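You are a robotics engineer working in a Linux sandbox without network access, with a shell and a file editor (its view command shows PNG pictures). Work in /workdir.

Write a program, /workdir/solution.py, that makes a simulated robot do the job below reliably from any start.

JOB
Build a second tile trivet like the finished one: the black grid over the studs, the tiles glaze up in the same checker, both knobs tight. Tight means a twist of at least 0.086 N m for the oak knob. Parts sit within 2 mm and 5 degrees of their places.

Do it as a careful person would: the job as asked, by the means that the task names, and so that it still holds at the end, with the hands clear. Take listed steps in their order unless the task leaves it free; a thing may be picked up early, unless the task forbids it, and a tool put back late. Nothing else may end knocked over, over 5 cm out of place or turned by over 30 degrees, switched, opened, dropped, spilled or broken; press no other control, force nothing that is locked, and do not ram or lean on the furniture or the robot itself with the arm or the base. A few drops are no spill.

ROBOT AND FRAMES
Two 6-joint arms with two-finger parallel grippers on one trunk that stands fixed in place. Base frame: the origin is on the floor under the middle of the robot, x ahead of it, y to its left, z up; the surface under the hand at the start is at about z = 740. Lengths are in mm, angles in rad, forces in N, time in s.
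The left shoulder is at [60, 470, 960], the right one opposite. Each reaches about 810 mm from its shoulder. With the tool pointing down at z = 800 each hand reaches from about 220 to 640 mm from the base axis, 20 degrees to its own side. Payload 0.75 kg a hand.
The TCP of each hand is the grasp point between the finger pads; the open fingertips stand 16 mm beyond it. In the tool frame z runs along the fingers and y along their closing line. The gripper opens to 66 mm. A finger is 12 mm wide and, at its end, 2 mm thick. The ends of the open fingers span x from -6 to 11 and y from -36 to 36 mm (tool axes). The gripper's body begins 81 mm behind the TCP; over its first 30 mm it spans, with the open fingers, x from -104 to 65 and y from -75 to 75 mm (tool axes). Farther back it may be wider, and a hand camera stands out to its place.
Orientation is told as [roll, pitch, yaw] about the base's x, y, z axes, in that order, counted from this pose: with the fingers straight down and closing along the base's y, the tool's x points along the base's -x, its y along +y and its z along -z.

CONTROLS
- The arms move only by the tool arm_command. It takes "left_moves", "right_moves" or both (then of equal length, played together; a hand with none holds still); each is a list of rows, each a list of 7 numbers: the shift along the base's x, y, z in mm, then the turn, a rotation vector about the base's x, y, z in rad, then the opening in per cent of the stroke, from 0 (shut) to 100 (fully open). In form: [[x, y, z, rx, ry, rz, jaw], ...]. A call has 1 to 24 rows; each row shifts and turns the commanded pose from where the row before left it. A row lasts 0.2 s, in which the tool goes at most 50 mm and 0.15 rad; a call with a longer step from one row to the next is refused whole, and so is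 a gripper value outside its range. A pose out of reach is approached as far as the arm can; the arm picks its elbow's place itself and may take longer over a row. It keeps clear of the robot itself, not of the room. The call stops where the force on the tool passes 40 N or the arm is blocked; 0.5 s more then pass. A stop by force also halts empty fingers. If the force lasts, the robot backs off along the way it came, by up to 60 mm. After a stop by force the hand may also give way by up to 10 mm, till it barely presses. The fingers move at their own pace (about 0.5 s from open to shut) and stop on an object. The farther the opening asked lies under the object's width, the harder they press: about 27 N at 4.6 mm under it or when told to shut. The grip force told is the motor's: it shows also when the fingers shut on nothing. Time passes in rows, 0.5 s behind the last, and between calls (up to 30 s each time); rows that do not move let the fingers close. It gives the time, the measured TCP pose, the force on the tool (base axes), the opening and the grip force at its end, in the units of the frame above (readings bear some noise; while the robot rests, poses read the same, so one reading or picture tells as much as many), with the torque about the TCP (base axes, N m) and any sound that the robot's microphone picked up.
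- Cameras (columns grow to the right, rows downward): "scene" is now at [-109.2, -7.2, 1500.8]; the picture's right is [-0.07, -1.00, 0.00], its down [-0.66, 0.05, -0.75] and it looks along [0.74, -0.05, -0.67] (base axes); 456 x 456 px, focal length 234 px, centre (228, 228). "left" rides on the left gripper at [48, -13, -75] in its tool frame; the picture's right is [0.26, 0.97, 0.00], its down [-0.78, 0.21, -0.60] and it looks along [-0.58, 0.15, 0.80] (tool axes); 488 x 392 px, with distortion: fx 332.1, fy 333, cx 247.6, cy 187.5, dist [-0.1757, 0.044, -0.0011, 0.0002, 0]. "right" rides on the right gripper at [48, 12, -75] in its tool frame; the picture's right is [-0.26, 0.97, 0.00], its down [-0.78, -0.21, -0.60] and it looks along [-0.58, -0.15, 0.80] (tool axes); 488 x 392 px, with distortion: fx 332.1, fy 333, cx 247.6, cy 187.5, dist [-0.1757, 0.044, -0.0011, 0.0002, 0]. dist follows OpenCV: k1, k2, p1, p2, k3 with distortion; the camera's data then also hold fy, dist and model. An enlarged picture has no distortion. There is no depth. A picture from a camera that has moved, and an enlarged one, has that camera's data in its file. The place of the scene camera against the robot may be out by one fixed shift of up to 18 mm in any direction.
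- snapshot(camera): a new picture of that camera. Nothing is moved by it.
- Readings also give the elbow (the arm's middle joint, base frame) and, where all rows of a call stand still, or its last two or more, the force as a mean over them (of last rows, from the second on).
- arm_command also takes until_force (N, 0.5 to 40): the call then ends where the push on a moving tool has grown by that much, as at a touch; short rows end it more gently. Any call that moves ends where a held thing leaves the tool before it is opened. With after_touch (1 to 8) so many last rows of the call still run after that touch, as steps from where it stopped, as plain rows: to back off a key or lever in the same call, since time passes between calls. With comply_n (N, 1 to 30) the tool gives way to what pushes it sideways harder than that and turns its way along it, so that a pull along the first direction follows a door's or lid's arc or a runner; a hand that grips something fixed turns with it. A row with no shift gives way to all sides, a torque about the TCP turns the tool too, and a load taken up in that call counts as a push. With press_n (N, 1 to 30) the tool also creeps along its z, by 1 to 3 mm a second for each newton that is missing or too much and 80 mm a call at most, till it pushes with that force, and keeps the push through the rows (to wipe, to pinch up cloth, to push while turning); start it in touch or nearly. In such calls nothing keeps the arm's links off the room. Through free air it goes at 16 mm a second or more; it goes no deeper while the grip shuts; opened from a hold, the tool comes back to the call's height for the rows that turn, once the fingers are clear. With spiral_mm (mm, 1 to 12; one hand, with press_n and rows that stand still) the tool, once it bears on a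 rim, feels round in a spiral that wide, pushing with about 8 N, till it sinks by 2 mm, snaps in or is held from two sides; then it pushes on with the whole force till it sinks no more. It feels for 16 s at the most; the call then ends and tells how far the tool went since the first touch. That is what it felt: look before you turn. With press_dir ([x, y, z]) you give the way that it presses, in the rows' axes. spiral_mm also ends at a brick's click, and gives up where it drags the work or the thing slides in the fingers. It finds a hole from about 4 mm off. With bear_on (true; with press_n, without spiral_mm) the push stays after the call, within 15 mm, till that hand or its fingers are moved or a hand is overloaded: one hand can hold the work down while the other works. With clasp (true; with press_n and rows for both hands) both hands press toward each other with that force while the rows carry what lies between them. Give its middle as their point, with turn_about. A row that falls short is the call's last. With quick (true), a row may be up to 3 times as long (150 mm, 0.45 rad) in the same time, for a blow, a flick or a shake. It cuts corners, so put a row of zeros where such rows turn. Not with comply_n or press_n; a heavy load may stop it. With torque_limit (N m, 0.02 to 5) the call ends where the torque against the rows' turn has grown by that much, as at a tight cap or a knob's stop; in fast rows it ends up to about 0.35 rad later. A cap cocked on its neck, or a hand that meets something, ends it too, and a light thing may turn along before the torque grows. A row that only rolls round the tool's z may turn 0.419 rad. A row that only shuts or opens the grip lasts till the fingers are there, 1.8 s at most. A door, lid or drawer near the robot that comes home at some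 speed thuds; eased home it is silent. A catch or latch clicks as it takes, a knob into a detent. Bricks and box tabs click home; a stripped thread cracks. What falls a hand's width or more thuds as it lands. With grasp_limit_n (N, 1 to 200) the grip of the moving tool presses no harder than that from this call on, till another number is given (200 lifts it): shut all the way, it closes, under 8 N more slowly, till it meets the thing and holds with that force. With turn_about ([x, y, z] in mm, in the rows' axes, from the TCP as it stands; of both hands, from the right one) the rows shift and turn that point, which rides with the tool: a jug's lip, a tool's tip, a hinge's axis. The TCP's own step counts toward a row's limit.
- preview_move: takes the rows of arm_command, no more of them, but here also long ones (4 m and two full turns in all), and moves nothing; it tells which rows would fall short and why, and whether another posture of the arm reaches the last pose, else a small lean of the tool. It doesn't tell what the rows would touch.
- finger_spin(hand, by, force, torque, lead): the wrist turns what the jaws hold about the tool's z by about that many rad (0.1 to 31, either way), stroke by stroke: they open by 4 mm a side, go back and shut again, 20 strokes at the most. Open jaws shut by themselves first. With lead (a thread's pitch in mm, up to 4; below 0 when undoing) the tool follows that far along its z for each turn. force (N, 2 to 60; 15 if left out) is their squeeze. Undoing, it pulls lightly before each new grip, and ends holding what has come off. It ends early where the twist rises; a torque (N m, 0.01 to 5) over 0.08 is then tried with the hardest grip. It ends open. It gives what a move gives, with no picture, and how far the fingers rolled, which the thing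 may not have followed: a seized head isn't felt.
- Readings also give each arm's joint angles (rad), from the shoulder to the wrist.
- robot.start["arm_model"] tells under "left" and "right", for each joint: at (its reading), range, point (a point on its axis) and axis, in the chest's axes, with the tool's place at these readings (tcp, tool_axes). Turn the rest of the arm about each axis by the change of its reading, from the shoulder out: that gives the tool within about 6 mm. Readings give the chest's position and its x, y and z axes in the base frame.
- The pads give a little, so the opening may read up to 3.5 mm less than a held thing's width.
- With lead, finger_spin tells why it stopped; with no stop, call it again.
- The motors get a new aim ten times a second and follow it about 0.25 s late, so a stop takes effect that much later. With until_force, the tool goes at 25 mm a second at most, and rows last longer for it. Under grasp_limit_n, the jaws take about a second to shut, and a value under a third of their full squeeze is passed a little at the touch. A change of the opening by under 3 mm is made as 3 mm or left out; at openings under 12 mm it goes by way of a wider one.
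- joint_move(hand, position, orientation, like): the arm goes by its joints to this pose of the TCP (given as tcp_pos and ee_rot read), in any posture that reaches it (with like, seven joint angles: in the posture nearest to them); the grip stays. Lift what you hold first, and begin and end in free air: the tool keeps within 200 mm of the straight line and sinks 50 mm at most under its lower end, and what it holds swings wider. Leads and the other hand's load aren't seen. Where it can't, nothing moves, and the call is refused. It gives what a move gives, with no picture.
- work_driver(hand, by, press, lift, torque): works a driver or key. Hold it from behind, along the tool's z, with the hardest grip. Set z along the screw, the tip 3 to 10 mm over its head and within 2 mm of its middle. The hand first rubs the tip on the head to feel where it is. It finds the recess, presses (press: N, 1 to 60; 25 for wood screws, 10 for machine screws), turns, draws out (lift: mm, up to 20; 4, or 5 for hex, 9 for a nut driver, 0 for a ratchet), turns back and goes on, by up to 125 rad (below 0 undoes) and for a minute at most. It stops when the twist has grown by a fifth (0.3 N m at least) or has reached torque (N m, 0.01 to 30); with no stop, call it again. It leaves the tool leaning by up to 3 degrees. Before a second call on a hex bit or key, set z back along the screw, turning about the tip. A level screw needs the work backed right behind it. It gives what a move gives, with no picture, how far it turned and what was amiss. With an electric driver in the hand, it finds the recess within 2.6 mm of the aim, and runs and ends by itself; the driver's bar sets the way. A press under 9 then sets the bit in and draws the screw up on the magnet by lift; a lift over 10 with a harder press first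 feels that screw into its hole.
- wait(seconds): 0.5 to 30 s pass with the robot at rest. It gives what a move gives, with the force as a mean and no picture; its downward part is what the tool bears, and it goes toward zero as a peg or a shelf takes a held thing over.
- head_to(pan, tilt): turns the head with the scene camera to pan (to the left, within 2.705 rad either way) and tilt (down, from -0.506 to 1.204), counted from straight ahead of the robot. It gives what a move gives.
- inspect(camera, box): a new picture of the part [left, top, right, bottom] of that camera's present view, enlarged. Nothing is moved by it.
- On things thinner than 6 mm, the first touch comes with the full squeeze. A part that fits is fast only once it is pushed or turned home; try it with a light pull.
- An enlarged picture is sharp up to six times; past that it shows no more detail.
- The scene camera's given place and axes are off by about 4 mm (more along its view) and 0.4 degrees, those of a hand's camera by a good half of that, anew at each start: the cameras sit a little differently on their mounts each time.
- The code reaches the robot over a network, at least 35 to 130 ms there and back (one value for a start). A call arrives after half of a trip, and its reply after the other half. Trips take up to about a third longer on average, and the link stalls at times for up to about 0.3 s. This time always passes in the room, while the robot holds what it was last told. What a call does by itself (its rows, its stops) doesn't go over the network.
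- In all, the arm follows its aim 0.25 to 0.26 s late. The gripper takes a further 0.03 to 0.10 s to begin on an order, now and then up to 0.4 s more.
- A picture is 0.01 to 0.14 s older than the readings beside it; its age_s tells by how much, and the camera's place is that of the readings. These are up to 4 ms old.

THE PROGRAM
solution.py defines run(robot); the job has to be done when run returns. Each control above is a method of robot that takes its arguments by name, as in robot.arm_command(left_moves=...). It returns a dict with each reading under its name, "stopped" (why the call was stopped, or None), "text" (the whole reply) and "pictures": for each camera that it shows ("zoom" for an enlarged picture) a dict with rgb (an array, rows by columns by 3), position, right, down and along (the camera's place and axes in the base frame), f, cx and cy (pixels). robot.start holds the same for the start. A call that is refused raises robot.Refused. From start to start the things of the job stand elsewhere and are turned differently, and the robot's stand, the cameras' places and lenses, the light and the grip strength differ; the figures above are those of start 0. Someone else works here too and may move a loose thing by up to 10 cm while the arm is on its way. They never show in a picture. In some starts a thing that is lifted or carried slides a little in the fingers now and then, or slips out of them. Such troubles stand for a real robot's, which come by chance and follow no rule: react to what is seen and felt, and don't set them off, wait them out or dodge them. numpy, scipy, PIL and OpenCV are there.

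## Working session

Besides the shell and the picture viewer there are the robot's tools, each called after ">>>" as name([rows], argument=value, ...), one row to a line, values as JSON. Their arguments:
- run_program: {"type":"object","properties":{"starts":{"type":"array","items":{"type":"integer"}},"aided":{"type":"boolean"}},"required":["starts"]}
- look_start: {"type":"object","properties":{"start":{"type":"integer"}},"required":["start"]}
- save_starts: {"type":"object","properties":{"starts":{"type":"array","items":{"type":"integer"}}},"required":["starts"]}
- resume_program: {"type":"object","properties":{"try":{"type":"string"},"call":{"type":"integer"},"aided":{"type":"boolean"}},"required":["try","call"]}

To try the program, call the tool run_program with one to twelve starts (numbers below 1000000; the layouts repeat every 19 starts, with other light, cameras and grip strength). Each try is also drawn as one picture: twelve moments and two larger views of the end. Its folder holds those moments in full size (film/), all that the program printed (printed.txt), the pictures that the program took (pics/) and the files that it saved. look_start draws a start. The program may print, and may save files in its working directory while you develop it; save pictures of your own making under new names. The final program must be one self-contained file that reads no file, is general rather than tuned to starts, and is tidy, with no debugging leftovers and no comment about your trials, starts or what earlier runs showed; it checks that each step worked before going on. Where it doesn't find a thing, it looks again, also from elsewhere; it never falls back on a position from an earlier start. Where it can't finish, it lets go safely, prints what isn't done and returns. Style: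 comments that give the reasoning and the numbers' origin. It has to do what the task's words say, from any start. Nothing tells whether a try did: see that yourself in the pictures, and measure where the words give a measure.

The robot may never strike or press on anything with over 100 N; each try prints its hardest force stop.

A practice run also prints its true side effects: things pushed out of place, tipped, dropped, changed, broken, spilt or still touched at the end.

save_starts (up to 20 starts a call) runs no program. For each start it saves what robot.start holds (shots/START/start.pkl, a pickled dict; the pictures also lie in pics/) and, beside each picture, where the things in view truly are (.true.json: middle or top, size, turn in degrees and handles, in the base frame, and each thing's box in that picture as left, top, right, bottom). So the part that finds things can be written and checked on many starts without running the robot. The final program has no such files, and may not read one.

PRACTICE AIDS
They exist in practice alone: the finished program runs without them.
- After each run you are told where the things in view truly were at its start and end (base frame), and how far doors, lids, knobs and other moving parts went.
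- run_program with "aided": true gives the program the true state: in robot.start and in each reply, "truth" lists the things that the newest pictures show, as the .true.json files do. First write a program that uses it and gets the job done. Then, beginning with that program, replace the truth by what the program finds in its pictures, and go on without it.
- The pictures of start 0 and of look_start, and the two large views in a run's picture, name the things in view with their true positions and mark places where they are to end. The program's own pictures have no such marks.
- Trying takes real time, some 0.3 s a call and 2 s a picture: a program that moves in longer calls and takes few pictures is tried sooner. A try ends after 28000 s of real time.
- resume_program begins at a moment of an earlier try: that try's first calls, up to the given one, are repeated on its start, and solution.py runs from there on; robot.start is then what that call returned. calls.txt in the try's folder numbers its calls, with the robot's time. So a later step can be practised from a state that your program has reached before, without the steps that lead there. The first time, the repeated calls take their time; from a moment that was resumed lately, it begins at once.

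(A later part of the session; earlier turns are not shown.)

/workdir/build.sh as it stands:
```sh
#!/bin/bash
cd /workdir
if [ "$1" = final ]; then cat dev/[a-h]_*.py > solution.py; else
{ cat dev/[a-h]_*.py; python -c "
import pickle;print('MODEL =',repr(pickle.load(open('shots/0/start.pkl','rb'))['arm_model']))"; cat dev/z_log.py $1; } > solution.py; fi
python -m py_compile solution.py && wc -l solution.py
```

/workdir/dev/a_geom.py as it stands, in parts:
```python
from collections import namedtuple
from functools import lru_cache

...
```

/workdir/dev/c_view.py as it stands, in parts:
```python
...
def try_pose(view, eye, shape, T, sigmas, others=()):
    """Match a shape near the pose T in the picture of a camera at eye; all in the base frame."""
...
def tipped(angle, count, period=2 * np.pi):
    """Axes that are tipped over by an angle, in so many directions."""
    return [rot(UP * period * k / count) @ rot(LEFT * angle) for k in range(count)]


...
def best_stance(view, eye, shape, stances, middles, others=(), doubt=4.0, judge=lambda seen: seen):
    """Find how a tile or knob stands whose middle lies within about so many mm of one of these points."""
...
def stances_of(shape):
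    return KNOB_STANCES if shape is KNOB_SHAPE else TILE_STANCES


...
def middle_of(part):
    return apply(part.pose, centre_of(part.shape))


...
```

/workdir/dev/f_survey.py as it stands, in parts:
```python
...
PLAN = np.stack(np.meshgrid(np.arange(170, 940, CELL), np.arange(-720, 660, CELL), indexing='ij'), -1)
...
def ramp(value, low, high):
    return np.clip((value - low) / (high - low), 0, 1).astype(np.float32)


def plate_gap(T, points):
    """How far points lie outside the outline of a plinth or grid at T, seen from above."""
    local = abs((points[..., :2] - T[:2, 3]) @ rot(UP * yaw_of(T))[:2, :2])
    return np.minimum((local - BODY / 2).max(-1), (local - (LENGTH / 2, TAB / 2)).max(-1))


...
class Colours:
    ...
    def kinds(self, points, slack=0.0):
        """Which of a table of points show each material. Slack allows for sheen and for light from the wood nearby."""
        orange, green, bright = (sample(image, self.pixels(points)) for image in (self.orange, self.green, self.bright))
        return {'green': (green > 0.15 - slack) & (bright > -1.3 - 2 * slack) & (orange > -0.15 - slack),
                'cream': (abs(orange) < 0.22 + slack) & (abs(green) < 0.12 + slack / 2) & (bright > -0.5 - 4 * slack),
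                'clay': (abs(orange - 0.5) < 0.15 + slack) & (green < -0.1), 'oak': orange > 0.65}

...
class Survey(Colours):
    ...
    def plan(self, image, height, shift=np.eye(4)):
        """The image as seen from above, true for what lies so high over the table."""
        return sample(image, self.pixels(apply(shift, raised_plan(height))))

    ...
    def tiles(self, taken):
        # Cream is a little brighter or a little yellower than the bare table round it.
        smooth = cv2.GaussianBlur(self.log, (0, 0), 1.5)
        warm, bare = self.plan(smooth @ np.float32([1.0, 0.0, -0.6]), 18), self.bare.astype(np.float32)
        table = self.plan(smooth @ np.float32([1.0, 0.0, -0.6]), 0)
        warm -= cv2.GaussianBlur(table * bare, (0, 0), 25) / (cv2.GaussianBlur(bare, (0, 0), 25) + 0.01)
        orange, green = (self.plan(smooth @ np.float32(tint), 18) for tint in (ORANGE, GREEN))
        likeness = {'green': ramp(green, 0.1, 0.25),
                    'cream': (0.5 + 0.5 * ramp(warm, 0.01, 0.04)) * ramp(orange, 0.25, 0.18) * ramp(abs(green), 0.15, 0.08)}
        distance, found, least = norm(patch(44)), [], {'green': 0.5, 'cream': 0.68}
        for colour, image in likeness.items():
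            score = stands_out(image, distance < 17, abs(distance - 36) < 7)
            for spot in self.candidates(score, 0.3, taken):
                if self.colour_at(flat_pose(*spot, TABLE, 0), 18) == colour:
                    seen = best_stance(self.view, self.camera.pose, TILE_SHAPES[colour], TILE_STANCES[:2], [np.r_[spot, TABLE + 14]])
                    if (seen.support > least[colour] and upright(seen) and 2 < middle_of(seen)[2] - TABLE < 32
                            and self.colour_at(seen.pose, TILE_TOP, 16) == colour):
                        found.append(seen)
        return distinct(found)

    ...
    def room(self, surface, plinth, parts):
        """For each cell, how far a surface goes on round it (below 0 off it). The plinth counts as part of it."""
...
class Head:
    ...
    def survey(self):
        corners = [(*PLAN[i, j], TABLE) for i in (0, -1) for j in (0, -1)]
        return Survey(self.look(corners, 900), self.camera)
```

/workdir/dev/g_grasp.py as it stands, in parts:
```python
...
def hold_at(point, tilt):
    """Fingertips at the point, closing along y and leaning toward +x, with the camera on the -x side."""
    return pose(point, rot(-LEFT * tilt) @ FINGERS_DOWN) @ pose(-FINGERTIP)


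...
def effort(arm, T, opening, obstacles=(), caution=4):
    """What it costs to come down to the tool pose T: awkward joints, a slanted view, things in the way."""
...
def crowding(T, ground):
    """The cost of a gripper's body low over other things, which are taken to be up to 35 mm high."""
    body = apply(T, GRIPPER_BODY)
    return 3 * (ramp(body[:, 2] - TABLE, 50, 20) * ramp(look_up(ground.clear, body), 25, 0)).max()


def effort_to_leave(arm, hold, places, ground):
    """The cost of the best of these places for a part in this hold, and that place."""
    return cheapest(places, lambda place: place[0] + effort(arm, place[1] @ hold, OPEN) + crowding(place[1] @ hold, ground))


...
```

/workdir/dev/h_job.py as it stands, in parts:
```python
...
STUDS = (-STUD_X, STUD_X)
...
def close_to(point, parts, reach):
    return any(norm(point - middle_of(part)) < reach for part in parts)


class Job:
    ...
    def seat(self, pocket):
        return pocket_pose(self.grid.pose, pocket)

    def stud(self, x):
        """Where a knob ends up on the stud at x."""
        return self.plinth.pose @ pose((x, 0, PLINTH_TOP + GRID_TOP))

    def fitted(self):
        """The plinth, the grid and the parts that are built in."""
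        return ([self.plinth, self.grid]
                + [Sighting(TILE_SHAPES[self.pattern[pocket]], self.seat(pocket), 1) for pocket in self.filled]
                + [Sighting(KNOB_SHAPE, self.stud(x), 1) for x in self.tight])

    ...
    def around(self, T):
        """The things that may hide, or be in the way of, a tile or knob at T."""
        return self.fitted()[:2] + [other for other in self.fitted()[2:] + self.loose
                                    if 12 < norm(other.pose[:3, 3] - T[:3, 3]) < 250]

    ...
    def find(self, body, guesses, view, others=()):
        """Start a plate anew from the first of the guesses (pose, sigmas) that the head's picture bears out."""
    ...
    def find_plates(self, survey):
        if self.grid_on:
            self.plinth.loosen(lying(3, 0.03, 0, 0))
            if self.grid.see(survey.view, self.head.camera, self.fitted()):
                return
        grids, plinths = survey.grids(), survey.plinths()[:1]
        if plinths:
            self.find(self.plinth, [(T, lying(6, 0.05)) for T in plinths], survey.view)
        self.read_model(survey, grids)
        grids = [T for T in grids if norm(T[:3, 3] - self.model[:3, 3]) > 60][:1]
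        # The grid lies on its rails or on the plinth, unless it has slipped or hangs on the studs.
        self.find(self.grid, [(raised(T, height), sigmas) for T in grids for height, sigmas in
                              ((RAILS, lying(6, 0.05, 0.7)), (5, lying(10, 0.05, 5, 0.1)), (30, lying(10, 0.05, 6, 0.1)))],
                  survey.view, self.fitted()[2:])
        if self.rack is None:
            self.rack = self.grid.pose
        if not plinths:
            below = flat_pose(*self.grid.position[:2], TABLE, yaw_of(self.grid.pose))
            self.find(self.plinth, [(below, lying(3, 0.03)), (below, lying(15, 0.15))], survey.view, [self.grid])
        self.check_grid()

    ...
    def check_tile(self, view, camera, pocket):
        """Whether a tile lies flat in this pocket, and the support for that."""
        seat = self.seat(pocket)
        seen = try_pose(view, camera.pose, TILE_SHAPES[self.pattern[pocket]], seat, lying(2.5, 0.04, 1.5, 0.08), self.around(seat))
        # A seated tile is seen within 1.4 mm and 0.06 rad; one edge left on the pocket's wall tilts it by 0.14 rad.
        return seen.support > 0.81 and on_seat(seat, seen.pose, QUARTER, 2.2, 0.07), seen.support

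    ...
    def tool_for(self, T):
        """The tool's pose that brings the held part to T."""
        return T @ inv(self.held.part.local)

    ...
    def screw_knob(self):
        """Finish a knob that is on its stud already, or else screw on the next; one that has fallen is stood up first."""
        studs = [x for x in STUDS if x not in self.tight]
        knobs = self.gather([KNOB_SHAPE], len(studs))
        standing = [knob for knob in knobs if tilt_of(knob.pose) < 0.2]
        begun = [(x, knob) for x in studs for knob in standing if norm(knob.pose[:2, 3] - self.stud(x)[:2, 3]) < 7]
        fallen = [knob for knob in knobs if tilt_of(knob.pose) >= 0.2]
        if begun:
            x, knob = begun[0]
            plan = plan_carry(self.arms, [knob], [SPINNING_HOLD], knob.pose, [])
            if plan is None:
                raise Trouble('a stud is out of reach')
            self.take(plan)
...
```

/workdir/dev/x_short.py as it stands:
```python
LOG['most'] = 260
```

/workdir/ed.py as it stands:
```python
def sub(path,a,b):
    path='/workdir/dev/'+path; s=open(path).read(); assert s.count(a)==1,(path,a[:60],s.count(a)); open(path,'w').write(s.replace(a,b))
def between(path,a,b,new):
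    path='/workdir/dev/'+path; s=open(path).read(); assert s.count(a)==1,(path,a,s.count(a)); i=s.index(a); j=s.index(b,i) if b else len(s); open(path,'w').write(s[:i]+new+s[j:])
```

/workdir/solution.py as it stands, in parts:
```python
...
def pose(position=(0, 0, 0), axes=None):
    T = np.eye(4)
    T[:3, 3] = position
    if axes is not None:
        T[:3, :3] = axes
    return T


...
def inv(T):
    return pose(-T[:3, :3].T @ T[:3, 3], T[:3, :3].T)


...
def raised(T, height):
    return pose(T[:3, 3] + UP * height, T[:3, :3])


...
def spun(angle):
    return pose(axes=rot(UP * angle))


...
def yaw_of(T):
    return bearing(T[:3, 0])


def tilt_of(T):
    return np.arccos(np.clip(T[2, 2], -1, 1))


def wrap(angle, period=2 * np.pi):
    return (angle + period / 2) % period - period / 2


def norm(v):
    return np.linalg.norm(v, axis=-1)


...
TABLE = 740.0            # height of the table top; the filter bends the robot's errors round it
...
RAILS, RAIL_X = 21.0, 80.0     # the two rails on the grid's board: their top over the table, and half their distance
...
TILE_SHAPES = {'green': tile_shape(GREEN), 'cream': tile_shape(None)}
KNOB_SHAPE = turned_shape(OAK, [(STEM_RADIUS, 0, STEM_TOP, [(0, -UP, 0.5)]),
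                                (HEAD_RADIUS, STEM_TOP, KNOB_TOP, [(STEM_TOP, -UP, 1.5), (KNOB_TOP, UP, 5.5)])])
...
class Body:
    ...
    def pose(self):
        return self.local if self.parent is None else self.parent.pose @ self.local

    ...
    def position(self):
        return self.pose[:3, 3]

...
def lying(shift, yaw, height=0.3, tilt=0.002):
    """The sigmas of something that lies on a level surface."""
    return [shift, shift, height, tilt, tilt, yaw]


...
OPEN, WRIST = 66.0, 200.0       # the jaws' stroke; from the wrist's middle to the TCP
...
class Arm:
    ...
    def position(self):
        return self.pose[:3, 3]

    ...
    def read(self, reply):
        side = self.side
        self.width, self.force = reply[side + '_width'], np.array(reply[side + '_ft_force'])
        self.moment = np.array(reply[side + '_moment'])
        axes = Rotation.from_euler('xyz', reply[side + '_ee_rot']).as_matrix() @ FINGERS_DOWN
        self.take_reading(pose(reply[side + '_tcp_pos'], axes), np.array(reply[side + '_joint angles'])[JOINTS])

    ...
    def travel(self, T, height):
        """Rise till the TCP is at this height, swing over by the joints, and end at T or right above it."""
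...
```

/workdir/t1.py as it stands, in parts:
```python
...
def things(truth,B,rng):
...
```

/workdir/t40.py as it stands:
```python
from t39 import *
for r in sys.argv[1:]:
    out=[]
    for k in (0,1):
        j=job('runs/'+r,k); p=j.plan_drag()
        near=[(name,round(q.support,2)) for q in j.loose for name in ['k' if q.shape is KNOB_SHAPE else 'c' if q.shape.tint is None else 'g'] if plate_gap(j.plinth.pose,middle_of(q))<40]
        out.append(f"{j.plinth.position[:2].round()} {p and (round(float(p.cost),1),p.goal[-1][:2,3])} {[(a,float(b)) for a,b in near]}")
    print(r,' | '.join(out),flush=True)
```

```bash
cd /workdir; cat > /tmp/e.py <<'EOF'
import sys; sys.path.insert(0,'/workdir')
from ed import *
sub('h_job.py','''        studs = [x for x in STUDS if x not in self.tight]
''','''        studs = [x for x in STUDS if x not in self.tight]
        self.loose = [part for part in self.loose if part.shape is KNOB_SHAPE]      # no tile is left to be loose
''')
sub('a_geom.py','''from collections import namedtuple
''','''"""Build a tile trivet like the finished one: the grid over the studs, nine tiles in its checker, two knobs tight.

The arms are soft and their readings are degrees off, while the parts fit within a millimetre. So:

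- Parts are found by fitting their outlines to pictures. One Kalman filter takes in all fits, and learns the
  errors of the joints and cameras along with the places of the parts.
- The plinth is first drawn to where both arms reach all of it from above.
- Just before each fit, one picture places both the held part and the trivet. The last millimetre is left to
  the parts, which are slid home along each other's edges.
- The work goes in rounds. Each begins with a look over the whole table and does the next stage that is
  missing, so a part that has been moved or has fallen is found again, and stood up if need be.
"""
from collections import namedtuple
''')
EOF
python /tmp/e.py; ./build.sh final; awk '{ if (length($0)>120) n++; if (length($0)>130) m++ } END {print n, m}' solution.py; awk 'length($0)>120 {print NR": "length($0)}' solution.py | tr '\n' ' '; python -m pyflakes solution.py 2>&1 | head; python - <<'EOF'
import ast,re,collections
s=open('/workdir/solution.py').read(); t=ast.parse(s)
names=collections.Counter(re.findall(r'[A-Za-z_]\w*',re.sub(r'#.*','',s)))
for n in ast.walk(t):
    if isinstance(n,(ast.FunctionDef,ast.ClassDef)) and names[n.name]<2: print('unused',n.name)
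    if isinstance(n,ast.Name) and isinstance(n.ctx,ast.Store) and names[n.id]<2: print('unused',n.id)
    if isinstance(n,ast.Attribute) and isinstance(n.ctx,ast.Store) and names[n.attr]<2: print('unused',n.attr)
for f in ast.walk(t):
    if isinstance(f,ast.FunctionDef):
        st={n.id for n in ast.walk(f) if isinstance(n,ast.Name) and isinstance(n.ctx,ast.Store)}|{a.arg for a in f.args.args}
        ld={n.id for n in ast.walk(f) if isinstance(n,ast.Name) and isinstance(n.ctx,ast.Load)}
        if st-ld-{'_'}: print(f.name,st-ld-{'_'})
EOF
```

```text
2207 solution.py
29 5
459: 121 913: 126 1022: 126 1031: 129 1101: 124 1107: 133 1137: 130 1160: 121 1176: 123 1237: 121 1298: 121 1371: 124 1388: 123 1406: 138 1427: 123 1497: 123 1537: 131 1571: 122 1580: 142 1600: 121 1621: 122 1665: 124 1671: 126 1702: 125 1745: 124 1773: 121 2113: 122 2139: 126 2182: 134 
python3.13: No module named pyflakes
relation {'self'}
face {'self'}
```

```bash
cd /workdir; awk 'length($0)>120 {print NR": "$0}' solution.py
```

```text
459: KNOB_STANCES = [([np.eye(3)], 0.005, 0.01, 0.18), (tipped(np.pi, 1), 0.1, 0.01, 0.03), (tipped(1.3, 8), 0.12, 0.25, 0.0)]
913: Ground = namedtuple('Ground', 'height level clear')     # plans: the surface's height; how far it is level, and free of things
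1022:         explained += [(weights[:2] * kinds[colour][:2]).sum() + weights[2] @ kinds[colour if side * ray[2] > 0 else 'clay'][2]
1031:     """From above, a knob's outline is the same either way up. Shade darkens its dome by 0.4 at most, its bore by 1.1 or more."""
1101:                     'cream': (0.5 + 0.5 * ramp(warm, 0.01, 0.04)) * ramp(orange, 0.25, 0.18) * ramp(abs(green), 0.15, 0.08)}
1107:                     seen = best_stance(self.view, self.camera.pose, TILE_SHAPES[colour], TILE_STANCES[:2], [np.r_[spot, TABLE + 14]])
1137:         now, (then, shifted) = self.plan(self.log, 25), (before.survey.plan(before.survey.log, 25, T) for T in (np.eye(4), shift))
1160:         return any(norm(self.along_ray(point, [middle[2] - TABLE])[0] - middle) < 20 for middle in map(middle_of, parts))
1176:         table, board, either = (np.float32(np.minimum(self.room(surface & ~rails, plinth, parts), plate_gap(plinth, PLAN)))
1237: TAB_HOLDS = [spun(turn) @ hold_at((side * 106, 0, 7), tilt) for turn in (0, np.pi) for side in (-1, 1) for tilt in TILTS]
1298:     cost += sum(2 for miss in arm.misses if norm(T[:3, 3] - miss[:3, 3]) < 20 and norm(twist_between(T, miss)[3:]) < 0.4)
1371:     return cheapest(places, lambda place: place[0] + effort(arm, place[1] @ hold, OPEN) + crowding(place[1] @ hold, ground))
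1388:                 put, place = effort_to_leave(arm, hold, [place for place in places if take + place[0] < best.cost], ground)
1406:     return max(norm(local[:2, 3]), local[2, 3], -local[2, 3] / 2) < shift and max(tilt_of(local), abs(wrap(yaw_of(local), period))) < turn
1427:         self.bare, self.filled, self.tight = set(), set(), set()      # pockets whose floor shows; pockets done; studs done
1497:                               ((RAILS, lying(6, 0.05, 0.7)), (5, lying(10, 0.05, 5, 0.1)), (30, lying(10, 0.05, 6, 0.1)))],
1537:         seen = try_pose(view, camera.pose, TILE_SHAPES[self.pattern[pocket]], seat, lying(2.5, 0.04, 1.5, 0.08), self.around(seat))
1571:                 and plate_gap(self.plinth.pose, middle) > 35 and all(norm(middle - point) > 20 for point in self.doubted))
1580:         return places + [(0.6 - 0.5 * score + norm(point - self.plinth.position) / 1500 + 0.2 * close_to(point, self.before.loose, 45), point)
1600:         """The best fit, in a hand's picture, of a tile or knob that isn't known yet and that the head saw at a point."""
1621:         return max(seen, best_stance(view, eye, shape, stances[:1], ring, known, 6, judge), key=lambda seen: seen.support)
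1665:         """Aim the arm's camera at a point from so far off, if it can. With the fingers down, it looks 36 degrees aslant."""
1671:         cost, T = cheapest([raised(T, max(0.0, CRUISE - T[2, 3])) for T in options], lambda T: effort(arm, T, OPEN) + toll(T))
1702:         body.put(arm.pose @ inv(hold @ pose(miss)), [1.0, 0.4, 1.0, 0.015, 0.03 if body is self.grid else 0.012, 0.015], arm)
1745:         seen = best_stance(arm.look(), arm.camera.pose, part.shape, stances_of(part.shape), middles, self.around(part.pose))
1773:         self.sighted, self.searched = [other for other in self.sighted if not close_to(middle_of(other), [part], 25)], []
2113:         """Finish a knob that is on its stud already, or else screw on the next; one that has fallen is stood up first."""
2139:         seen = try_pose(view, arm.camera.pose, KNOB_SHAPE, self.stud(x), lying(1.5, 0.01, 3, 0.01), self.around(self.stud(x)))
2182:                     arm.travel(self.tool_for(raised(home, 30)), self.tool_for(raised(body.pose, TABLE + 60 - body.position[2]))[2, 3])
```

```bash
cd /workdir; cat > /tmp/e.py <<'EOF'
import sys; sys.path.insert(0,'/workdir')
from ed import *
sub('c_view.py','''(tipped(np.pi, 1), 0.1, 0.01, 0.03), (tipped(1.3''','''(tipped(np.pi, 1), 0.1, 0.01, 0.03),
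                (tipped(1.3''')
sub('f_survey.py','''Ground = namedtuple('Ground', 'height level clear')     # plans: the surface's height; how far it is level, and free of things''',
'''# Three plan views: the surface's height, how far it is level round each cell, and how far it is free of things.
Ground = namedtuple('Ground', 'height level clear')''')
sub('f_survey.py','''        explained += [(weights[:2] * kinds[colour][:2]).sum() + weights[2] @ kinds''','''        explained += [(weights[:2] * kinds[colour][:2]).sum()
                      + weights[2] @ kinds''')
sub('f_survey.py','''    """From above, a knob's outline is the same either way up. Shade darkens its dome by 0.4 at most, its bore by 1.1 or more."""''',
'''    """From above, a knob's outline is the same either way up; this rules out one that shows its bore.

    Shade darkens the dome by 0.4 at the most, and the bore by 1.1 or more.
    """''')
sub('f_survey.py','''        likeness = {'green': ramp(green, 0.1, 0.25),
                    'cream': (0.5 + 0.5 * ramp(warm, 0.01, 0.04)) * ramp(orange, 0.25, 0.18) * ramp(abs(green), 0.15, 0.08)}''',
'''        pale = ramp(orange, 0.25, 0.18) * ramp(abs(green), 0.15, 0.08)
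        likeness = {'green': ramp(green, 0.1, 0.25), 'cream': (0.5 + 0.5 * ramp(warm, 0.01, 0.04)) * pale}''')
sub('f_survey.py','''TILE_STANCES[:2], [np.r_[spot, TABLE + 14]])''','''TILE_STANCES[:2],
                                       [np.r_[spot, TABLE + 14]])''')
sub('f_survey.py','''        now, (then, shifted) = self.plan(self.log, 25), (before.survey.plan(before.survey.log, 25, T) for T in (np.eye(4), shift))''',
'''        now = self.plan(self.log, 25)
        then, shifted = (before.survey.plan(before.survey.log, 25, T) for T in (np.eye(4), shift))''')
sub('f_survey.py','''[0] - middle) < 20 for middle in map(middle_of, parts))''','''[0] - middle) < 20
                   for middle in map(middle_of, parts))''')
sub('f_survey.py','''        table, board, either = (np.float32(np.minimum(self.room(surface & ~rails, plinth, parts), plate_gap(plinth, PLAN)))
''','''        beside = plate_gap(plinth, PLAN)
        table, board, either = (np.float32(np.minimum(self.room(surface & ~rails, plinth, parts), beside))
''')
sub('g_grasp.py','''TAB_HOLDS = [spun(turn) @ hold_at((side * 106, 0, 7), tilt) for turn''','''# The plinth is gripped across a tab, with the stud between the fingers.
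TAB_HOLDS = [spun(turn) @ hold_at((side * 106, 0, 7), tilt)
             for turn''')
sub('g_grasp.py','''    cost += sum(2 for miss in arm.misses if norm(''','''    cost += sum(2 for miss in arm.misses
                if norm(''')
sub('g_grasp.py','''effort(arm, place[1] @ hold, OPEN) + crowding(''','''effort(arm, place[1] @ hold, OPEN)
                    + crowding(''')
sub('g_grasp.py','''                put, place = effort_to_leave(arm, hold, [place for place in places if take + place[0] < best.cost], ground)''',
'''                hopeful = [place for place in places if take + place[0] < best.cost]
                put, place = effort_to_leave(arm, hold, hopeful, ground)''')
sub('h_job.py','''    return max(norm(local[:2, 3]), local[2, 3], -local[2, 3] / 2) < shift and max(tilt_of(local), abs(wrap(yaw_of(local), period))) < turn''',
'''    return (max(norm(local[:2, 3]), local[2, 3], -local[2, 3] / 2) < shift
            and max(tilt_of(local), abs(wrap(yaw_of(local), period))) < turn)''')
sub('h_job.py','''        self.bare, self.filled, self.tight = set(), set(), set()      # pockets whose floor shows; pockets done; studs done''',
'''        self.bare, self.filled = set(), set()        # the pockets whose floor shows, and those that are done
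        self.tight = set()                           # the studs that are done''')
sub('h_job.py','''        self.find(self.grid, [(raised(T, height), sigmas) for T in grids for height, sigmas in
                              ((RAILS, lying(6, 0.05, 0.7)), (5, lying(10, 0.05, 5, 0.1)), (30, lying(10, 0.05, 6, 0.1)))],
                  survey.view, self.fitted()[2:])''','''        levels = ((RAILS, lying(6, 0.05, 0.7)), (5, lying(10, 0.05, 5, 0.1)), (30, lying(10, 0.05, 6, 0.1)))
        self.find(self.grid, [(raised(T, height), sigmas) for T in grids for height, sigmas in levels],
                  survey.view, self.fitted()[2:])''')
sub('h_job.py','''        seat = self.seat(pocket)
        seen = try_pose(view, camera.pose, TILE_SHAPES[self.pattern[pocket]], seat,''','''        seat, shape = self.seat(pocket), TILE_SHAPES[self.pattern[pocket]]
        seen = try_pose(view, camera.pose, shape, seat,''')
sub('h_job.py','''> 35 and all(norm(middle - point)''','''> 35
                and all(norm(middle - point)''')
sub('h_job.py','''/ 1500 + 0.2 * close_to''','''/ 1500
                          + 0.2 * close_to''')
sub('h_job.py','''"""The best fit, in a hand's picture, of a tile or knob that isn't known yet and that the head saw at a point."""''',
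'''"""The best fit, in a hand's picture, of a new tile or knob that the head saw at a point."""''')
sub('h_job.py','''        return max(seen, best_stance(view, eye, shape, stances[:1], ring, known, 6, judge), key=lambda seen: seen.support)''',
'''        beside = best_stance(view, eye, shape, stances[:1], ring, known, 6, judge)
        return beside if beside.support > seen.support else seen''')
sub('h_job.py','''"""Aim the arm's camera at a point from so far off, if it can. With the fingers down, it looks 36 degrees aslant."""''',
'''"""Aim the arm's camera at a point from so far off; tells whether it can."""''')
sub('h_job.py','''for T in options], lambda T: effort(arm, T, OPEN) + toll(T))''','''for T in options],
                           lambda T: effort(arm, T, OPEN) + toll(T))''')
sub('h_job.py','''        body.put(arm.pose @ inv(hold @ pose(miss)), [1.0, 0.4, 1.0, 0.015, 0.03 if body is self.grid else 0.012, 0.015], arm)''',
'''        sigmas = [1.0, 0.4, 1.0, 0.015, 0.03 if body is self.grid else 0.012, 0.015]
        body.put(arm.pose @ inv(hold @ pose(miss)), sigmas, arm)''')
sub('h_job.py','''stances_of(part.shape), middles, self.around(part.pose))''','''stances_of(part.shape), middles,
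                           self.around(part.pose))''')
sub('h_job.py','''        self.sighted, self.searched = [other for other in self.sighted if not close_to(middle_of(other), [part], 25)], []''',
'''        self.sighted = [other for other in self.sighted if not close_to(middle_of(other), [part], 25)]
        self.searched = []''')
sub('h_job.py','''"""Finish a knob that is on its stud already, or else screw on the next; one that has fallen is stood up first."""''',
'''"""Finish a knob that is on its stud already, or else screw on the next; a fallen one is stood up first."""''')
sub('h_job.py','''        seen = try_pose(view, arm.camera.pose, KNOB_SHAPE, self.stud(x), lying(1.5, 0.01, 3, 0.01), self.around(self.stud(x)))
        if seen.support < 0.55 or (inv(self.stud(x)) @ seen.pose)[2, 3] > 3:''','''        seat = self.stud(x)
        seen = try_pose(view, arm.camera.pose, KNOB_SHAPE, seat, lying(1.5, 0.01, 3, 0.01), self.around(seat))
        if seen.support < 0.55 or (inv(seat) @ seen.pose)[2, 3] > 3:''')
sub('h_job.py','''                    arm.travel(self.tool_for(raised(home, 30)), self.tool_for(raised(body.pose, TABLE + 60 - body.position[2]))[2, 3])''',
'''                    lifted = self.tool_for(raised(body.pose, TABLE + 60 - body.position[2]))
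                    arm.travel(self.tool_for(raised(home, 30)), lifted[2, 3])''')
EOF
python /tmp/e.py; ./build.sh final; awk 'length($0)>120 {print NR": "$0}' solution.py; OMP_NUM_THREADS=1 python t40.py 044_start57; OMP_NUM_THREADS=1 python t36.py 412.1 -0.3 -92.6 | head -3; echo "LOG['most'] = 1300; LOG['cpu'] = 700" > dev/x_short.py; ./build.sh dev/x_short.py; python -c "import solution"
```

```text
2233 solution.py
044_start57 [537.  24.] (0.7, array([398.,  18.])) [('c', 0.85)] | [403.  28.] None [('c', 0.7)]
[ 368. -101.] -90 170 right 18.9 side gap 2.5 lean 5 goal tilt 180.0 3s
[376. 102.] 0 170 left 16.2 side gap 4.5 lean 10 goal tilt 180.0 3s
[376. 102.] 90 71 left 24.1 side gap -1.2 lean 43 goal tilt 6.0 2s
2376 solution.py
```

>>> run_program(starts=[100,101,102,103,104,105,106,107,108,109])

```text
start 100: the program ran to its end; ended at 1187 s after 632 calls; force stops 0; side effects: none; picture: runs/047_start100/film.png
truly, at the start (base frame, mm): bare oak plinth middle [428.0, 23.0, 758.0], turned 162.0 degrees; black tile grid middle [418.0, -280.0, 764.0], turned -90.0 degrees; green tile middle [340.0, 372.0, 756.0], turned -30.0 degrees; cream tile middle [337.0, 222.0, 755.0], turned -130.0 degrees; green tile middle [371.0, 292.0, 756.0], turned -83.0 degrees; cream tile middle [451.0, 224.0, 756.0], turned -82.0 degrees; green tile middle [440.0, 371.0, 756.0], turned -87.0 degrees; cream tile middle [445.0, 298.0, 756.0], turned -89.0 degrees; green tile middle [519.0, 303.0, 756.0], turned -86.0 degrees; cream tile middle [569.0, 240.0, 753.0], turned -84.0 degrees; green tile middle [514.0, 377.0, 756.0], turned -84.0 degrees; oak knob middle [296.0, -363.0, 756.0], turned -77.0 degrees; oak knob middle [495.0, -450.0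, 756.0], turned 55.0 degrees; tile board middle [445.0, 298.0, 744.0], turned -86.0 degrees; grid board middle [418.0, -280.0, 750.0], turned -90.0 degrees
truly, at the end (base frame, mm): bare oak plinth middle [358.0, 0.0, 758.0], turned 92.0 degrees; black tile grid middle [358.0, 0.0, 762.0], turned 92.0 degrees; green tile middle [304.0, -58.0, 766.0], turned 2.0 degrees; cream tile middle [414.0, 3.0, 766.0], turned 2.0 degrees; green tile middle [412.0, 59.0, 766.0], turned -178.0 degrees; cream tile middle [356.0, 56.0, 766.0], turned -88.0 degrees; green tile middle [301.0, 54.0, 766.0], turned 92.0 degrees; cream tile middle [303.0, -1.0, 766.0], turned -178.0 degrees; green tile middle [417.0, -54.0, 766.0], turned -88.0 degrees; cream tile middle [360.0, -56.0, 766.0], turned -178.0 degrees; green tile middle [358.0, 1.0, 766.0], turned -88.0 degrees; oak knob middle [362.0, -106.0, 781.0], turned -8.0 degrees; oak knob middle [354.0, 107.0, 781.0], turned 92.0 degrees; grid board middle [418.0, -280.0, 750.0], turned -90.0 degrees; tile board middle [445.0, 298.0, 744.0], turned -86.0 degrees
Starting over from a new look: the right arm stopped: stopped in row 8 (right hand): the held thing left the tool; the commanded pose is now the measured one
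Starting over from a new look: the right arm stopped: stopped in row 10 (right hand): the held thing left the tool; the commanded pose is now the measured one
 632  1182 cpu 130

start 101: the program ran to its end; ended at 1122 s after 609 calls; force stops 0; side effects: none; picture: runs/047_start101/film.png
truly, at the start (base frame, mm): bare oak plinth middle [427.0, 39.0, 758.0], turned 147.0 degrees; black tile grid middle [416.0, -273.0, 764.0], turned -94.0 degrees; green tile middle [376.0, 379.0, 756.0], turned -94.0 degrees; cream tile middle [376.0, 231.0, 756.0], turned -89.0 degrees; green tile middle [376.0, 305.0, 756.0], turned -87.0 degrees; cream tile middle [450.0, 231.0, 756.0], turned -86.0 degrees; green tile middle [450.0, 379.0, 756.0], turned -91.0 degrees; cream tile middle [450.0, 305.0, 756.0], turned -93.0 degrees; green tile middle [524.0, 305.0, 756.0], turned -90.0 degrees; cream tile middle [574.0, 242.0, 753.0], turned -21.0 degrees; green tile middle [524.0, 379.0, 756.0], turned -88.0 degrees; oak knob middle [295.0, -434.0, 756.0], turned -91.0 degrees; oak knob middle [400.0, -465.0, 756.0], turned 80.0 degrees; tile board middle [450.0, 305.0, 744.0], turned -90.0 degrees; grid board middle [416.0, -273.0, 750.0], turned -94.0 degrees
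truly, at the end (base frame, mm): bare oak plinth middle [362.0, 16.0, 758.0], turned 92.0 degrees; black tile grid middle [362.0, 17.0, 762.0], turned 93.0 degrees; green tile middle [421.0, -37.0, 766.0], turned 92.0 degrees; cream tile middle [307.0, 14.0, 766.0], turned -87.0 degrees; green tile middle [416.0, 75.0, 766.0], turned 92.0 degrees; cream tile middle [419.0, 19.0, 766.0], turned -88.0 degrees; green tile middle [304.0, 70.0, 766.0], turned 2.0 degrees; cream tile middle [360.0, 72.0, 766.0], turned -177.0 degrees; green tile middle [309.0, -42.0, 766.0], turned -87.0 degrees; cream tile middle [365.0, -39.0, 766.0], turned -88.0 degrees; green tile middle [363.0, 16.0, 766.0], turned -87.0 degrees; oak knob middle [367.0, -90.0, 781.0], turned 9.0 degrees; oak knob middle [358.0, 123.0, 781.0], turned -156.0 degrees; tile board middle [450.0, 305.0, 744.0], turned -90.0 degrees; grid board middle [416.0, -273.0, 750.0], turned -94.0 degrees
Starting over from a new look: a tile does not lie flat in its pocket
 609  1116 cpu 109

start 102: the program ran to its end; ended at 1169 s after 611 calls; force stops 0; side effects: none; picture: runs/047_start102/film.png
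truly, at the start (base frame, mm): bare oak plinth middle [457.0, 83.0, 758.0], turned -173.0 degrees; black tile grid middle [396.0, -237.0, 764.0], turned -87.0 degrees; green tile middle [338.0, 423.0, 756.0], turned 169.0 degrees; cream tile middle [328.0, 275.0, 753.0], turned -13.0 degrees; green tile middle [360.0, 343.0, 756.0], turned 1.0 degrees; cream tile middle [447.0, 284.0, 756.0], turned -84.0 degrees; green tile middle [443.0, 432.0, 756.0], turned -89.0 degrees; cream tile middle [435.0, 352.0, 756.0], turned 51.0 degrees; green tile middle [519.0, 360.0, 756.0], turned -88.0 degrees; cream tile middle [544.0, 298.0, 756.0], turned 22.0 degrees; green tile middle [517.0, 434.0, 756.0], turned -86.0 degrees; oak knob middle [329.0, -372.0, 765.0], turned -87.0 degrees; oak knob middle [459.0, -403.0, 756.0], turned 90.0 degrees; tile board middle [445.0, 358.0, 744.0], turned -88.0 degrees; grid board middle [396.0, -237.0, 750.0], turned -87.0 degrees
truly, at the end (base frame, mm): bare oak plinth middle [362.0, 53.0, 758.0], turned 90.0 degrees; black tile grid middle [362.0, 53.0, 762.0], turned 90.0 degrees; green tile middle [418.0, -3.0, 766.0], turned -180.0 degrees; cream tile middle [362.0, -3.0, 766.0], turned 90.0 degrees; green tile middle [306.0, -3.0, 766.0], turned -90.0 degrees; cream tile middle [362.0, 109.0, 766.0], turned -90.0 degrees; green tile middle [418.0, 109.0, 766.0], turned -180.0 degrees; cream tile middle [306.0, 53.0, 766.0], turned 0.0 degrees; green tile middle [363.0, 53.0, 766.0], turned -90.0 degrees; cream tile middle [418.0, 52.0, 766.0], turned -90.0 degrees; green tile middle [306.0, 109.0, 766.0], turned -90.0 degrees; oak knob middle [362.0, -54.0, 781.0], turned 6.0 degrees; oak knob middle [362.0, 160.0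, 781.0], turned 122.0 degrees; tile board middle [445.0, 358.0, 744.0], turned -88.0 degrees; grid board middle [396.0, -237.0, 750.0], turned -87.0 degrees
 611  1157 cpu 129

start 103: the program ran to its end; ended at 2059 s after 1029 calls; force stops 0; side effects: none; picture: runs/047_start103/film.png
truly, at the start (base frame, mm): bare oak plinth middle [446.0, 62.0, 758.0], turned 9.0 degrees; black tile grid middle [421.0, -251.0, 764.0], turned -89.0 degrees; green tile middle [370.0, 406.0, 756.0], turned 117.0 degrees; cream tile middle [381.0, 263.0, 756.0], turned -107.0 degrees; green tile middle [403.0, 337.0, 756.0], turned -78.0 degrees; cream tile middle [488.0, 276.0, 756.0], turned -77.0 degrees; green tile middle [464.0, 422.0, 756.0], turned -82.0 degrees; cream tile middle [476.0, 349.0, 756.0], turned -84.0 degrees; green tile middle [549.0, 361.0, 756.0], turned -81.0 degrees; cream tile middle [561.0, 288.0, 756.0], turned -83.0 degrees; green tile middle [537.0, 434.0, 756.0], turned -79.0 degrees; oak knob middle [296.0, -416.0, 756.0], turned -67.0 degrees; oak knob middle [466.0, -414.0, 756.0], turned 169.0 degrees; tile board middle [476.0, 349.0, 744.0], turned -81.0 degrees; grid board middle [421.0, -251.0, 750.0], turned -89.0 degrees
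truly, at the end (base frame, mm): bare oak plinth middle [347.0, 43.0, 758.0], turned -88.0 degrees; black tile grid middle [348.0, 43.0, 762.0], turned 92.0 degrees; green tile middle [294.0, -15.0, 766.0], turned 2.0 degrees; cream tile middle [404.0, 44.0, 766.0], turned 92.0 degrees; green tile middle [348.0, 43.0, 766.0], turned -178.0 degrees; cream tile middle [292.0, 41.0, 766.0], turned -89.0 degrees; green tile middle [290.0, 97.0, 766.0], turned -178.0 degrees; cream tile middle [347.0, 99.0, 766.0], turned -178.0 degrees; green tile middle [406.0, -12.0, 766.0], turned -88.0 degrees; cream tile middle [350.0, -13.0, 766.0], turned -88.0 degrees; green tile middle [402.0, 100.0, 766.0], turned 2.0 degrees; oak knob middle [344.0, 150.0, 781.0], turned 36.0 degrees; tile board middle [476.0, 349.0, 744.0], turned -81.0 degrees; grid board middle [421.0, -251.0, 750.0], turned -89.0 degrees
Starting over from a new look: a knob has come off its stud
Starting over from a new look: a knob is not to be seen
Starting over from a new look: a knob is not to be seen
Starting over from a new look: a knob is not to be seen
Starting over from a new look: a knob is not to be seen
Starting over from a new look: a knob is not to be seen
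Starting over from a new look: a knob is not to be seen
Starting over from a new look: a knob is not to be seen
Starting over from a new look: a knob is not to be seen
Starting over from a new look: a knob is not to be seen
Starting over from a new look: a knob is not to be seen
Starting over from a new look: a knob is not to be seen
Starting over from a new look: a knob is not to be seen
Starting over from a new look: a knob is not to be seen
Starting over from a new look: a knob is not to be seen
Starting over from a new look: a knob is not to be seen
Starting over from a new look: a knob is not to be seen
Starting over from a new look: a knob is not to be seen
Starting over from a new look: a knob is not to be seen
Starting over from a new look: a knob is not to be seen
Starting over from a new look: a knob is not to be seen
Starting over from a new look: a knob is not to be seen
Starting over from a new look: a knob is not to be seen
Not done: 1 of the knobs not tight
1029  2059 cpu 336

start 104: the program ran to its end; ended at 1182 s after 613 calls; force stops 0; side effects: none; picture: runs/047_start104/film.png
truly, at the start (base frame, mm): bare oak plinth middle [484.0, 72.0, 758.0], turned -86.0 degrees; black tile grid middle [386.0, -225.0, 764.0], turned -89.0 degrees; green tile middle [386.0, 435.0, 756.0], turned -98.0 degrees; cream tile middle [375.0, 288.0, 756.0], turned -93.0 degrees; green tile middle [381.0, 362.0, 756.0], turned -91.0 degrees; cream tile middle [449.0, 282.0, 756.0], turned -90.0 degrees; green tile middle [460.0, 430.0, 756.0], turned -95.0 degrees; cream tile middle [455.0, 356.0, 756.0], turned -97.0 degrees; green tile middle [528.0, 350.0, 756.0], turned -94.0 degrees; cream tile middle [592.0, 299.0, 747.0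], turned -98.0 degrees; green tile middle [534.0, 424.0, 756.0], turned -92.0 degrees; oak knob middle [316.0, -359.0, 765.0], turned -89.0 degrees; oak knob middle [444.0, -422.0, 756.0], turned -172.0 degrees; tile board middle [455.0, 356.0, 744.0], turned -94.0 degrees; grid board middle [386.0, -225.0, 750.0], turned -89.0 degrees
truly, at the end (base frame, mm): bare oak plinth middle [366.0, 59.0, 758.0], turned -91.0 degrees; black tile grid middle [367.0, 59.0, 762.0], turned 89.0 degrees; green tile middle [422.0, 2.0, 766.0], turned -91.0 degrees; cream tile middle [422.0, 57.0, 766.0], turned 89.0 degrees; green tile middle [309.0, 4.0, 766.0], turned 179.0 degrees; cream tile middle [368.0, 115.0, 766.0], turned -91.0 degrees; green tile middle [312.0, 115.0, 766.0], turned 179.0 degrees; cream tile middle [311.0, 60.0, 766.0], turned 179.0 degrees; green tile middle [367.0, 59.0, 766.0], turned 179.0 degrees; cream tile middle [366.0, 3.0, 766.0], turned 89.0 degrees; green tile middle [423.0, 113.0, 766.0], turned 179.0 degrees; oak knob middle [364.0, -48.0, 781.0], turned 35.0 degrees; oak knob middle [369.0, 166.0, 781.0], turned -137.0 degrees; tile board middle [455.0, 356.0, 744.0], turned -94.0 degrees; grid board middle [386.0, -225.0, 750.0], turned -89.0 degrees
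Starting over from a new look: a part is not where it was
Starting over from a new look: the fingers did not get hold of the part
 613  1171 cpu 171

start 105: the program ran to its end; ended at 1129 s after 612 calls; force stops 0; side effects: none; picture: runs/047_start105/film.png
truly, at the start (base frame, mm): bare oak plinth middle [470.0, 74.0, 758.0], turned -2.0 degrees; black tile grid middle [416.0, -195.0, 764.0], turned -87.0 degrees; green tile middle [388.0, 436.0, 756.0], turned -100.0 degrees; cream tile middle [329.0, 298.0, 754.0], turned -82.0 degrees; green tile middle [381.0, 363.0, 756.0], turned -93.0 degrees; cream tile middle [447.0, 281.0, 756.0], turned -92.0 degrees; green tile middle [462.0, 429.0, 756.0], turned -97.0 degrees; cream tile middle [454.0, 355.0, 756.0], turned -99.0 degrees; green tile middle [528.0, 347.0, 756.0], turned -96.0 degrees; cream tile middle [561.0, 271.0, 755.0], turned 66.0 degrees; green tile middle [535.0, 421.0, 756.0], turned -94.0 degrees; oak knob middle [350.0, -330.0, 765.0], turned -87.0 degrees; oak knob middle [333.0, -422.0, 756.0], turned 35.0 degrees; tile board middle [454.0, 355.0, 744.0], turned -96.0 degrees; grid board middle [416.0, -195.0, 750.0], turned -87.0 degrees; blue t-shirt middle [648.0, 654.0, 784.0], its own corners (two of the hem, then the upper outer ends) [[759.0, 658.0, 743.0], [645.0, 655.0, 741.0], [748.0, 725.0, 741.0], [723.0, 595.0, 741.0]], the middle of its top edge [525.0, 686.0, 743.0], 12% lying open
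truly, at the end (base frame, mm): bare oak plinth middle [350.0, 93.0, 758.0], turned -89.0 degrees; black tile grid middle [351.0, 92.0, 762.0], turned 91.0 degrees; green tile middle [408.0, 38.0, 766.0], turned 1.0 degrees; cream tile middle [407.0, 93.0, 766.0], turned 91.0 degrees; green tile middle [296.0, 35.0, 766.0], turned -179.0 degrees; cream tile middle [350.0, 148.0, 766.0], turned -89.0 degrees; green tile middle [293.0, 147.0, 766.0], turned -89.0 degrees; cream tile middle [295.0, 91.0, 766.0], turned -89.0 degrees; green tile middle [351.0, 92.0, 766.0], turned -179.0 degrees; cream tile middle [352.0, 37.0, 766.0], turned 91.0 degrees; green tile middle [406.0, 150.0, 766.0], turned -89.0 degrees; oak knob middle [348.0, 200.0, 781.0], turned -20.0 degrees; oak knob middle [352.0, -14.0, 781.0], turned 156.0 degrees; tile board middle [454.0, 355.0, 744.0], turned -96.0 degrees
 612  1125 cpu 88

start 106: the program ran to its end; ended at 1061 s after 580 calls; force stops 0; side effects: none; picture: runs/047_start106/film.png
truly, at the start (base frame, mm): bare oak plinth middle [450.0, 77.0, 758.0], turned -93.0 degrees; black tile grid middle [408.0, -225.0, 764.0], turned -95.0 degrees; green tile middle [399.0, 441.0, 756.0], turned -100.0 degrees; cream tile middle [384.0, 294.0, 756.0], turned -95.0 degrees; green tile middle [391.0, 368.0, 756.0], turned -93.0 degrees; cream tile middle [458.0, 287.0, 756.0], turned -92.0 degrees; green tile middle [472.0, 434.0, 756.0], turned -97.0 degrees; cream tile middle [465.0, 360.0, 756.0], turned -99.0 degrees; green tile middle [539.0, 353.0, 756.0], turned -96.0 degrees; cream tile middle [531.0, 279.0, 756.0], turned -98.0 degrees; green tile middle [546.0, 427.0, 756.0], turned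 -94.0 degrees; oak knob middle [324.0, -351.0, 765.0], turned -95.0 degrees; oak knob middle [473.0, -412.0, 756.0], turned 170.0 degrees; grid board middle [408.0, -225.0, 750.0], turned -95.0 degrees; tile board middle [465.0, 360.0, 744.0], turned -96.0 degrees
truly, at the end (base frame, mm): bare oak plinth middle [352.0, 80.0, 758.0], turned -90.0 degrees; black tile grid middle [353.0, 79.0, 762.0], turned 90.0 degrees; green tile middle [409.0, 23.0, 766.0], turned -90.0 degrees; cream tile middle [409.0, 80.0, 766.0], turned 90.0 degrees; green tile middle [297.0, 23.0, 766.0], turned -180.0 degrees; cream tile middle [353.0, 135.0, 766.0], turned -90.0 degrees; green tile middle [296.0, 135.0, 766.0], turned -180.0 degrees; cream tile middle [297.0, 79.0, 766.0], turned -180.0 degrees; green tile middle [353.0, 79.0, 766.0], turned -90.0 degrees; cream tile middle [353.0, 23.0, 766.0], turned 0.0 degrees; green tile middle [409.0, 136.0, 766.0], turned -90.0 degrees; oak knob middle [352.0, 187.0, 781.0], turned 96.0 degrees; oak knob middle [353.0, -27.0, 781.0], turned -106.0 degrees; tile board middle [465.0, 360.0, 744.0], turned -96.0 degrees; grid board middle [408.0, -225.0, 750.0], turned -95.0 degrees
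Starting over from a new look: the fingers did not get hold of the part
 580  1057 cpu 91

start 107: the program ran to its end; ended at 1244 s after 652 calls; force stops 0; side effects: none; picture: runs/047_start107/film.png
truly, at the start (base frame, mm): bare oak plinth middle [488.0, 83.0, 758.0], turned -13.0 degrees; black tile grid middle [446.0, -226.0, 764.0], turned -94.0 degrees; green tile middle [429.0, 437.0, 756.0], turned -99.0 degrees; cream tile middle [415.0, 290.0, 756.0], turned -94.0 degrees; green tile middle [422.0, 363.0, 756.0], turned -92.0 degrees; cream tile middle [489.0, 283.0, 756.0], turned -91.0 degrees; green tile middle [502.0, 430.0, 756.0], turned -96.0 degrees; cream tile middle [496.0, 357.0, 756.0], turned -98.0 degrees; green tile middle [569.0, 350.0, 756.0], turned -95.0 degrees; cream tile middle [563.0, 276.0, 756.0], turned -97.0 degrees; green tile middle [576.0, 424.0, 756.0], turned -93.0 degrees; oak knob middle [363.0, -352.0, 765.0], turned -94.0 degrees; oak knob middle [407.0, -424.0, 756.0], turned 93.0 degrees; tile board middle [496.0, 357.0, 744.0], turned -95.0 degrees; grid board middle [446.0, -226.0, 750.0], turned -94.0 degrees
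truly, at the end (base frame, mm): bare oak plinth middle [402.0, 72.0, 758.0], turned -88.0 degrees; black tile grid middle [402.0, 71.0, 762.0], turned 93.0 degrees; green tile middle [403.0, 72.0, 766.0], turned -87.0 degrees; cream tile middle [400.0, 127.0, 766.0], turned -177.0 degrees; green tile middle [344.0, 125.0, 766.0], turned -178.0 degrees; cream tile middle [459.0, 74.0, 766.0], turned -87.0 degrees; green tile middle [456.0, 130.0, 766.0], turned 93.0 degrees; cream tile middle [347.0, 69.0, 766.0], turned -177.0 degrees; green tile middle [461.0, 18.0, 766.0], turned -88.0 degrees; cream tile middle [405.0, 15.0, 766.0], turned -87.0 degrees; green tile middle [349.0, 13.0, 766.0], turned -88.0 degrees; oak knob middle [406.0, -35.0, 781.0], turned 29.0 degrees; oak knob middle [397.0, 179.0, 781.0], turned -172.0 degrees; tile board middle [496.0, 357.0, 744.0], turned -95.0 degrees; grid board middle [446.0, -226.0, 750.0], turned -94.0 degrees
Starting over from a new look: a tile does not lie flat in its pocket
 652  1233 cpu 182

start 108: the program ran to its end; ended at 1259 s after 700 calls; force stops 0; side effects: none; picture: runs/047_start108/film.png
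truly, at the start (base frame, mm): bare oak plinth middle [437.0, 59.0, 758.0], turned 166.0 degrees; black tile grid middle [415.0, -240.0, 764.0], turned -90.0 degrees; green tile middle [376.0, 429.0, 756.0], turned -94.0 degrees; cream tile middle [376.0, 281.0, 756.0], turned -89.0 degrees; green tile middle [376.0, 355.0, 756.0], turned -87.0 degrees; cream tile middle [450.0, 281.0, 756.0], turned -86.0 degrees; green tile middle [450.0, 429.0, 756.0], turned -91.0 degrees; cream tile middle [450.0, 355.0, 756.0], turned -93.0 degrees; green tile middle [524.0, 355.0, 756.0], turned -90.0 degrees; cream tile middle [524.0, 281.0, 756.0], turned -92.0 degrees; green tile middle [524.0, 429.0, 756.0], turned -88.0 degrees; oak knob middle [342.0, -372.0, 765.0], turned -90.0 degrees; oak knob middle [359.0, -420.0, 756.0], turned 82.0 degrees; tile board middle [450.0, 355.0, 744.0], turned -90.0 degrees; grid board middle [415.0, -240.0, 750.0], turned -90.0 degrees
truly, at the end (base frame, mm): bare oak plinth middle [345.0, 48.0, 758.0], turned 93.0 degrees; black tile grid middle [345.0, 48.0, 762.0], turned 93.0 degrees; green tile middle [404.0, -5.0, 766.0], turned -88.0 degrees; cream tile middle [401.0, 51.0, 766.0], turned 93.0 degrees; green tile middle [345.0, 48.0, 766.0], turned -177.0 degrees; cream tile middle [343.0, 104.0, 766.0], turned -177.0 degrees; green tile middle [287.0, 101.0, 766.0], turned -177.0 degrees; cream tile middle [289.0, 45.0, 766.0], turned -177.0 degrees; green tile middle [292.0, -10.0, 766.0], turned 3.0 degrees; cream tile middle [348.0, -8.0, 766.0], turned -87.0 degrees; green tile middle [399.0, 107.0, 766.0], turned -177.0 degrees; oak knob middle [350.0, -59.0, 781.0], turned 7.0 degrees; oak knob middle [340.0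, 155.0, 781.0], turned -65.0 degrees; tile board middle [450.0, 355.0, 744.0], turned -90.0 degrees; grid board middle [415.0, -240.0, 750.0], turned -90.0 degrees
Starting over from a new look: the fingertips are too low on a tile
Starting over from a new look: a part is not where it was
 700  1255 cpu 139

start 109: the program did not end by itself; ended at 733 s after 400 calls; force stops 0; side effects: none; picture: runs/047_start109/film.png
truly, at the start (base frame, mm): bare oak plinth middle [438.0, 15.0, 758.0], turned 11.0 degrees; black tile grid middle [415.0, -290.0, 764.0], turned -90.0 degrees; green tile middle [384.0, 395.0, 756.0], turned -103.0 degrees; cream tile middle [362.0, 249.0, 756.0], turned -98.0 degrees; green tile middle [373.0, 322.0, 756.0], turned -96.0 degrees; cream tile middle [435.0, 238.0, 756.0], turned -95.0 degrees; green tile middle [457.0, 384.0, 756.0], turned -100.0 degrees; cream tile middle [446.0, 311.0, 756.0], turned -102.0 degrees; green tile middle [519.0, 300.0, 756.0], turned -99.0 degrees; cream tile middle [554.0, 228.0, 754.0], turned 141.0 degrees; green tile middle [530.0, 373.0, 756.0], turned -97.0 degrees; oak knob middle [298.0, -409.0, 756.0], turned 89.0 degrees; oak knob middle [441.0, -461.0, 756.0], turned -152.0 degrees; tile board middle [446.0, 311.0, 744.0], turned -99.0 degrees; grid board middle [415.0, -290.0, 750.0], turned -90.0 degrees
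truly, at the end (base frame, mm): bare oak plinth middle [360.0, -7.0, 758.0], turned 87.0 degrees; black tile grid middle [360.0, -6.0, 762.0], turned 87.0 degrees; green tile middle [302.0, -60.0, 766.0], turned -93.0 degrees; cream tile middle [305.0, -4.0, 766.0], turned 177.0 degrees; green tile middle [418.0, 48.0, 766.0], turned 88.0 degrees; cream tile middle [416.0, -9.0, 766.0], turned 88.0 degrees; green tile middle [306.0, 52.0, 766.0], turned 177.0 degrees; cream tile middle [363.0, 50.0, 766.0], turned 177.0 degrees; green tile middle [414.0, -64.0, 766.0], turned 177.0 degrees; cream tile middle [358.0, -63.0, 766.0], turned 88.0 degrees; green tile middle [361.0, -7.0, 766.0], turned -93.0 degrees; oak knob middle [298.0, -409.0, 756.0], turned 89.0 degrees; oak knob middle [355.0, -113.0, 786.0], turned 118.0 degrees; grid board middle [415.0, -290.0, 750.0], turned -90.0 degrees; tile board middle [446.0, 311.0, 744.0], turned -99.0 degrees; finished tile trivet middle [749.0, 42.0, 769.0], turned -76.0 degrees
Starting over from a new look: a part is not where it was
Starting over from a new look: a tile does not lie flat in its pocket
```

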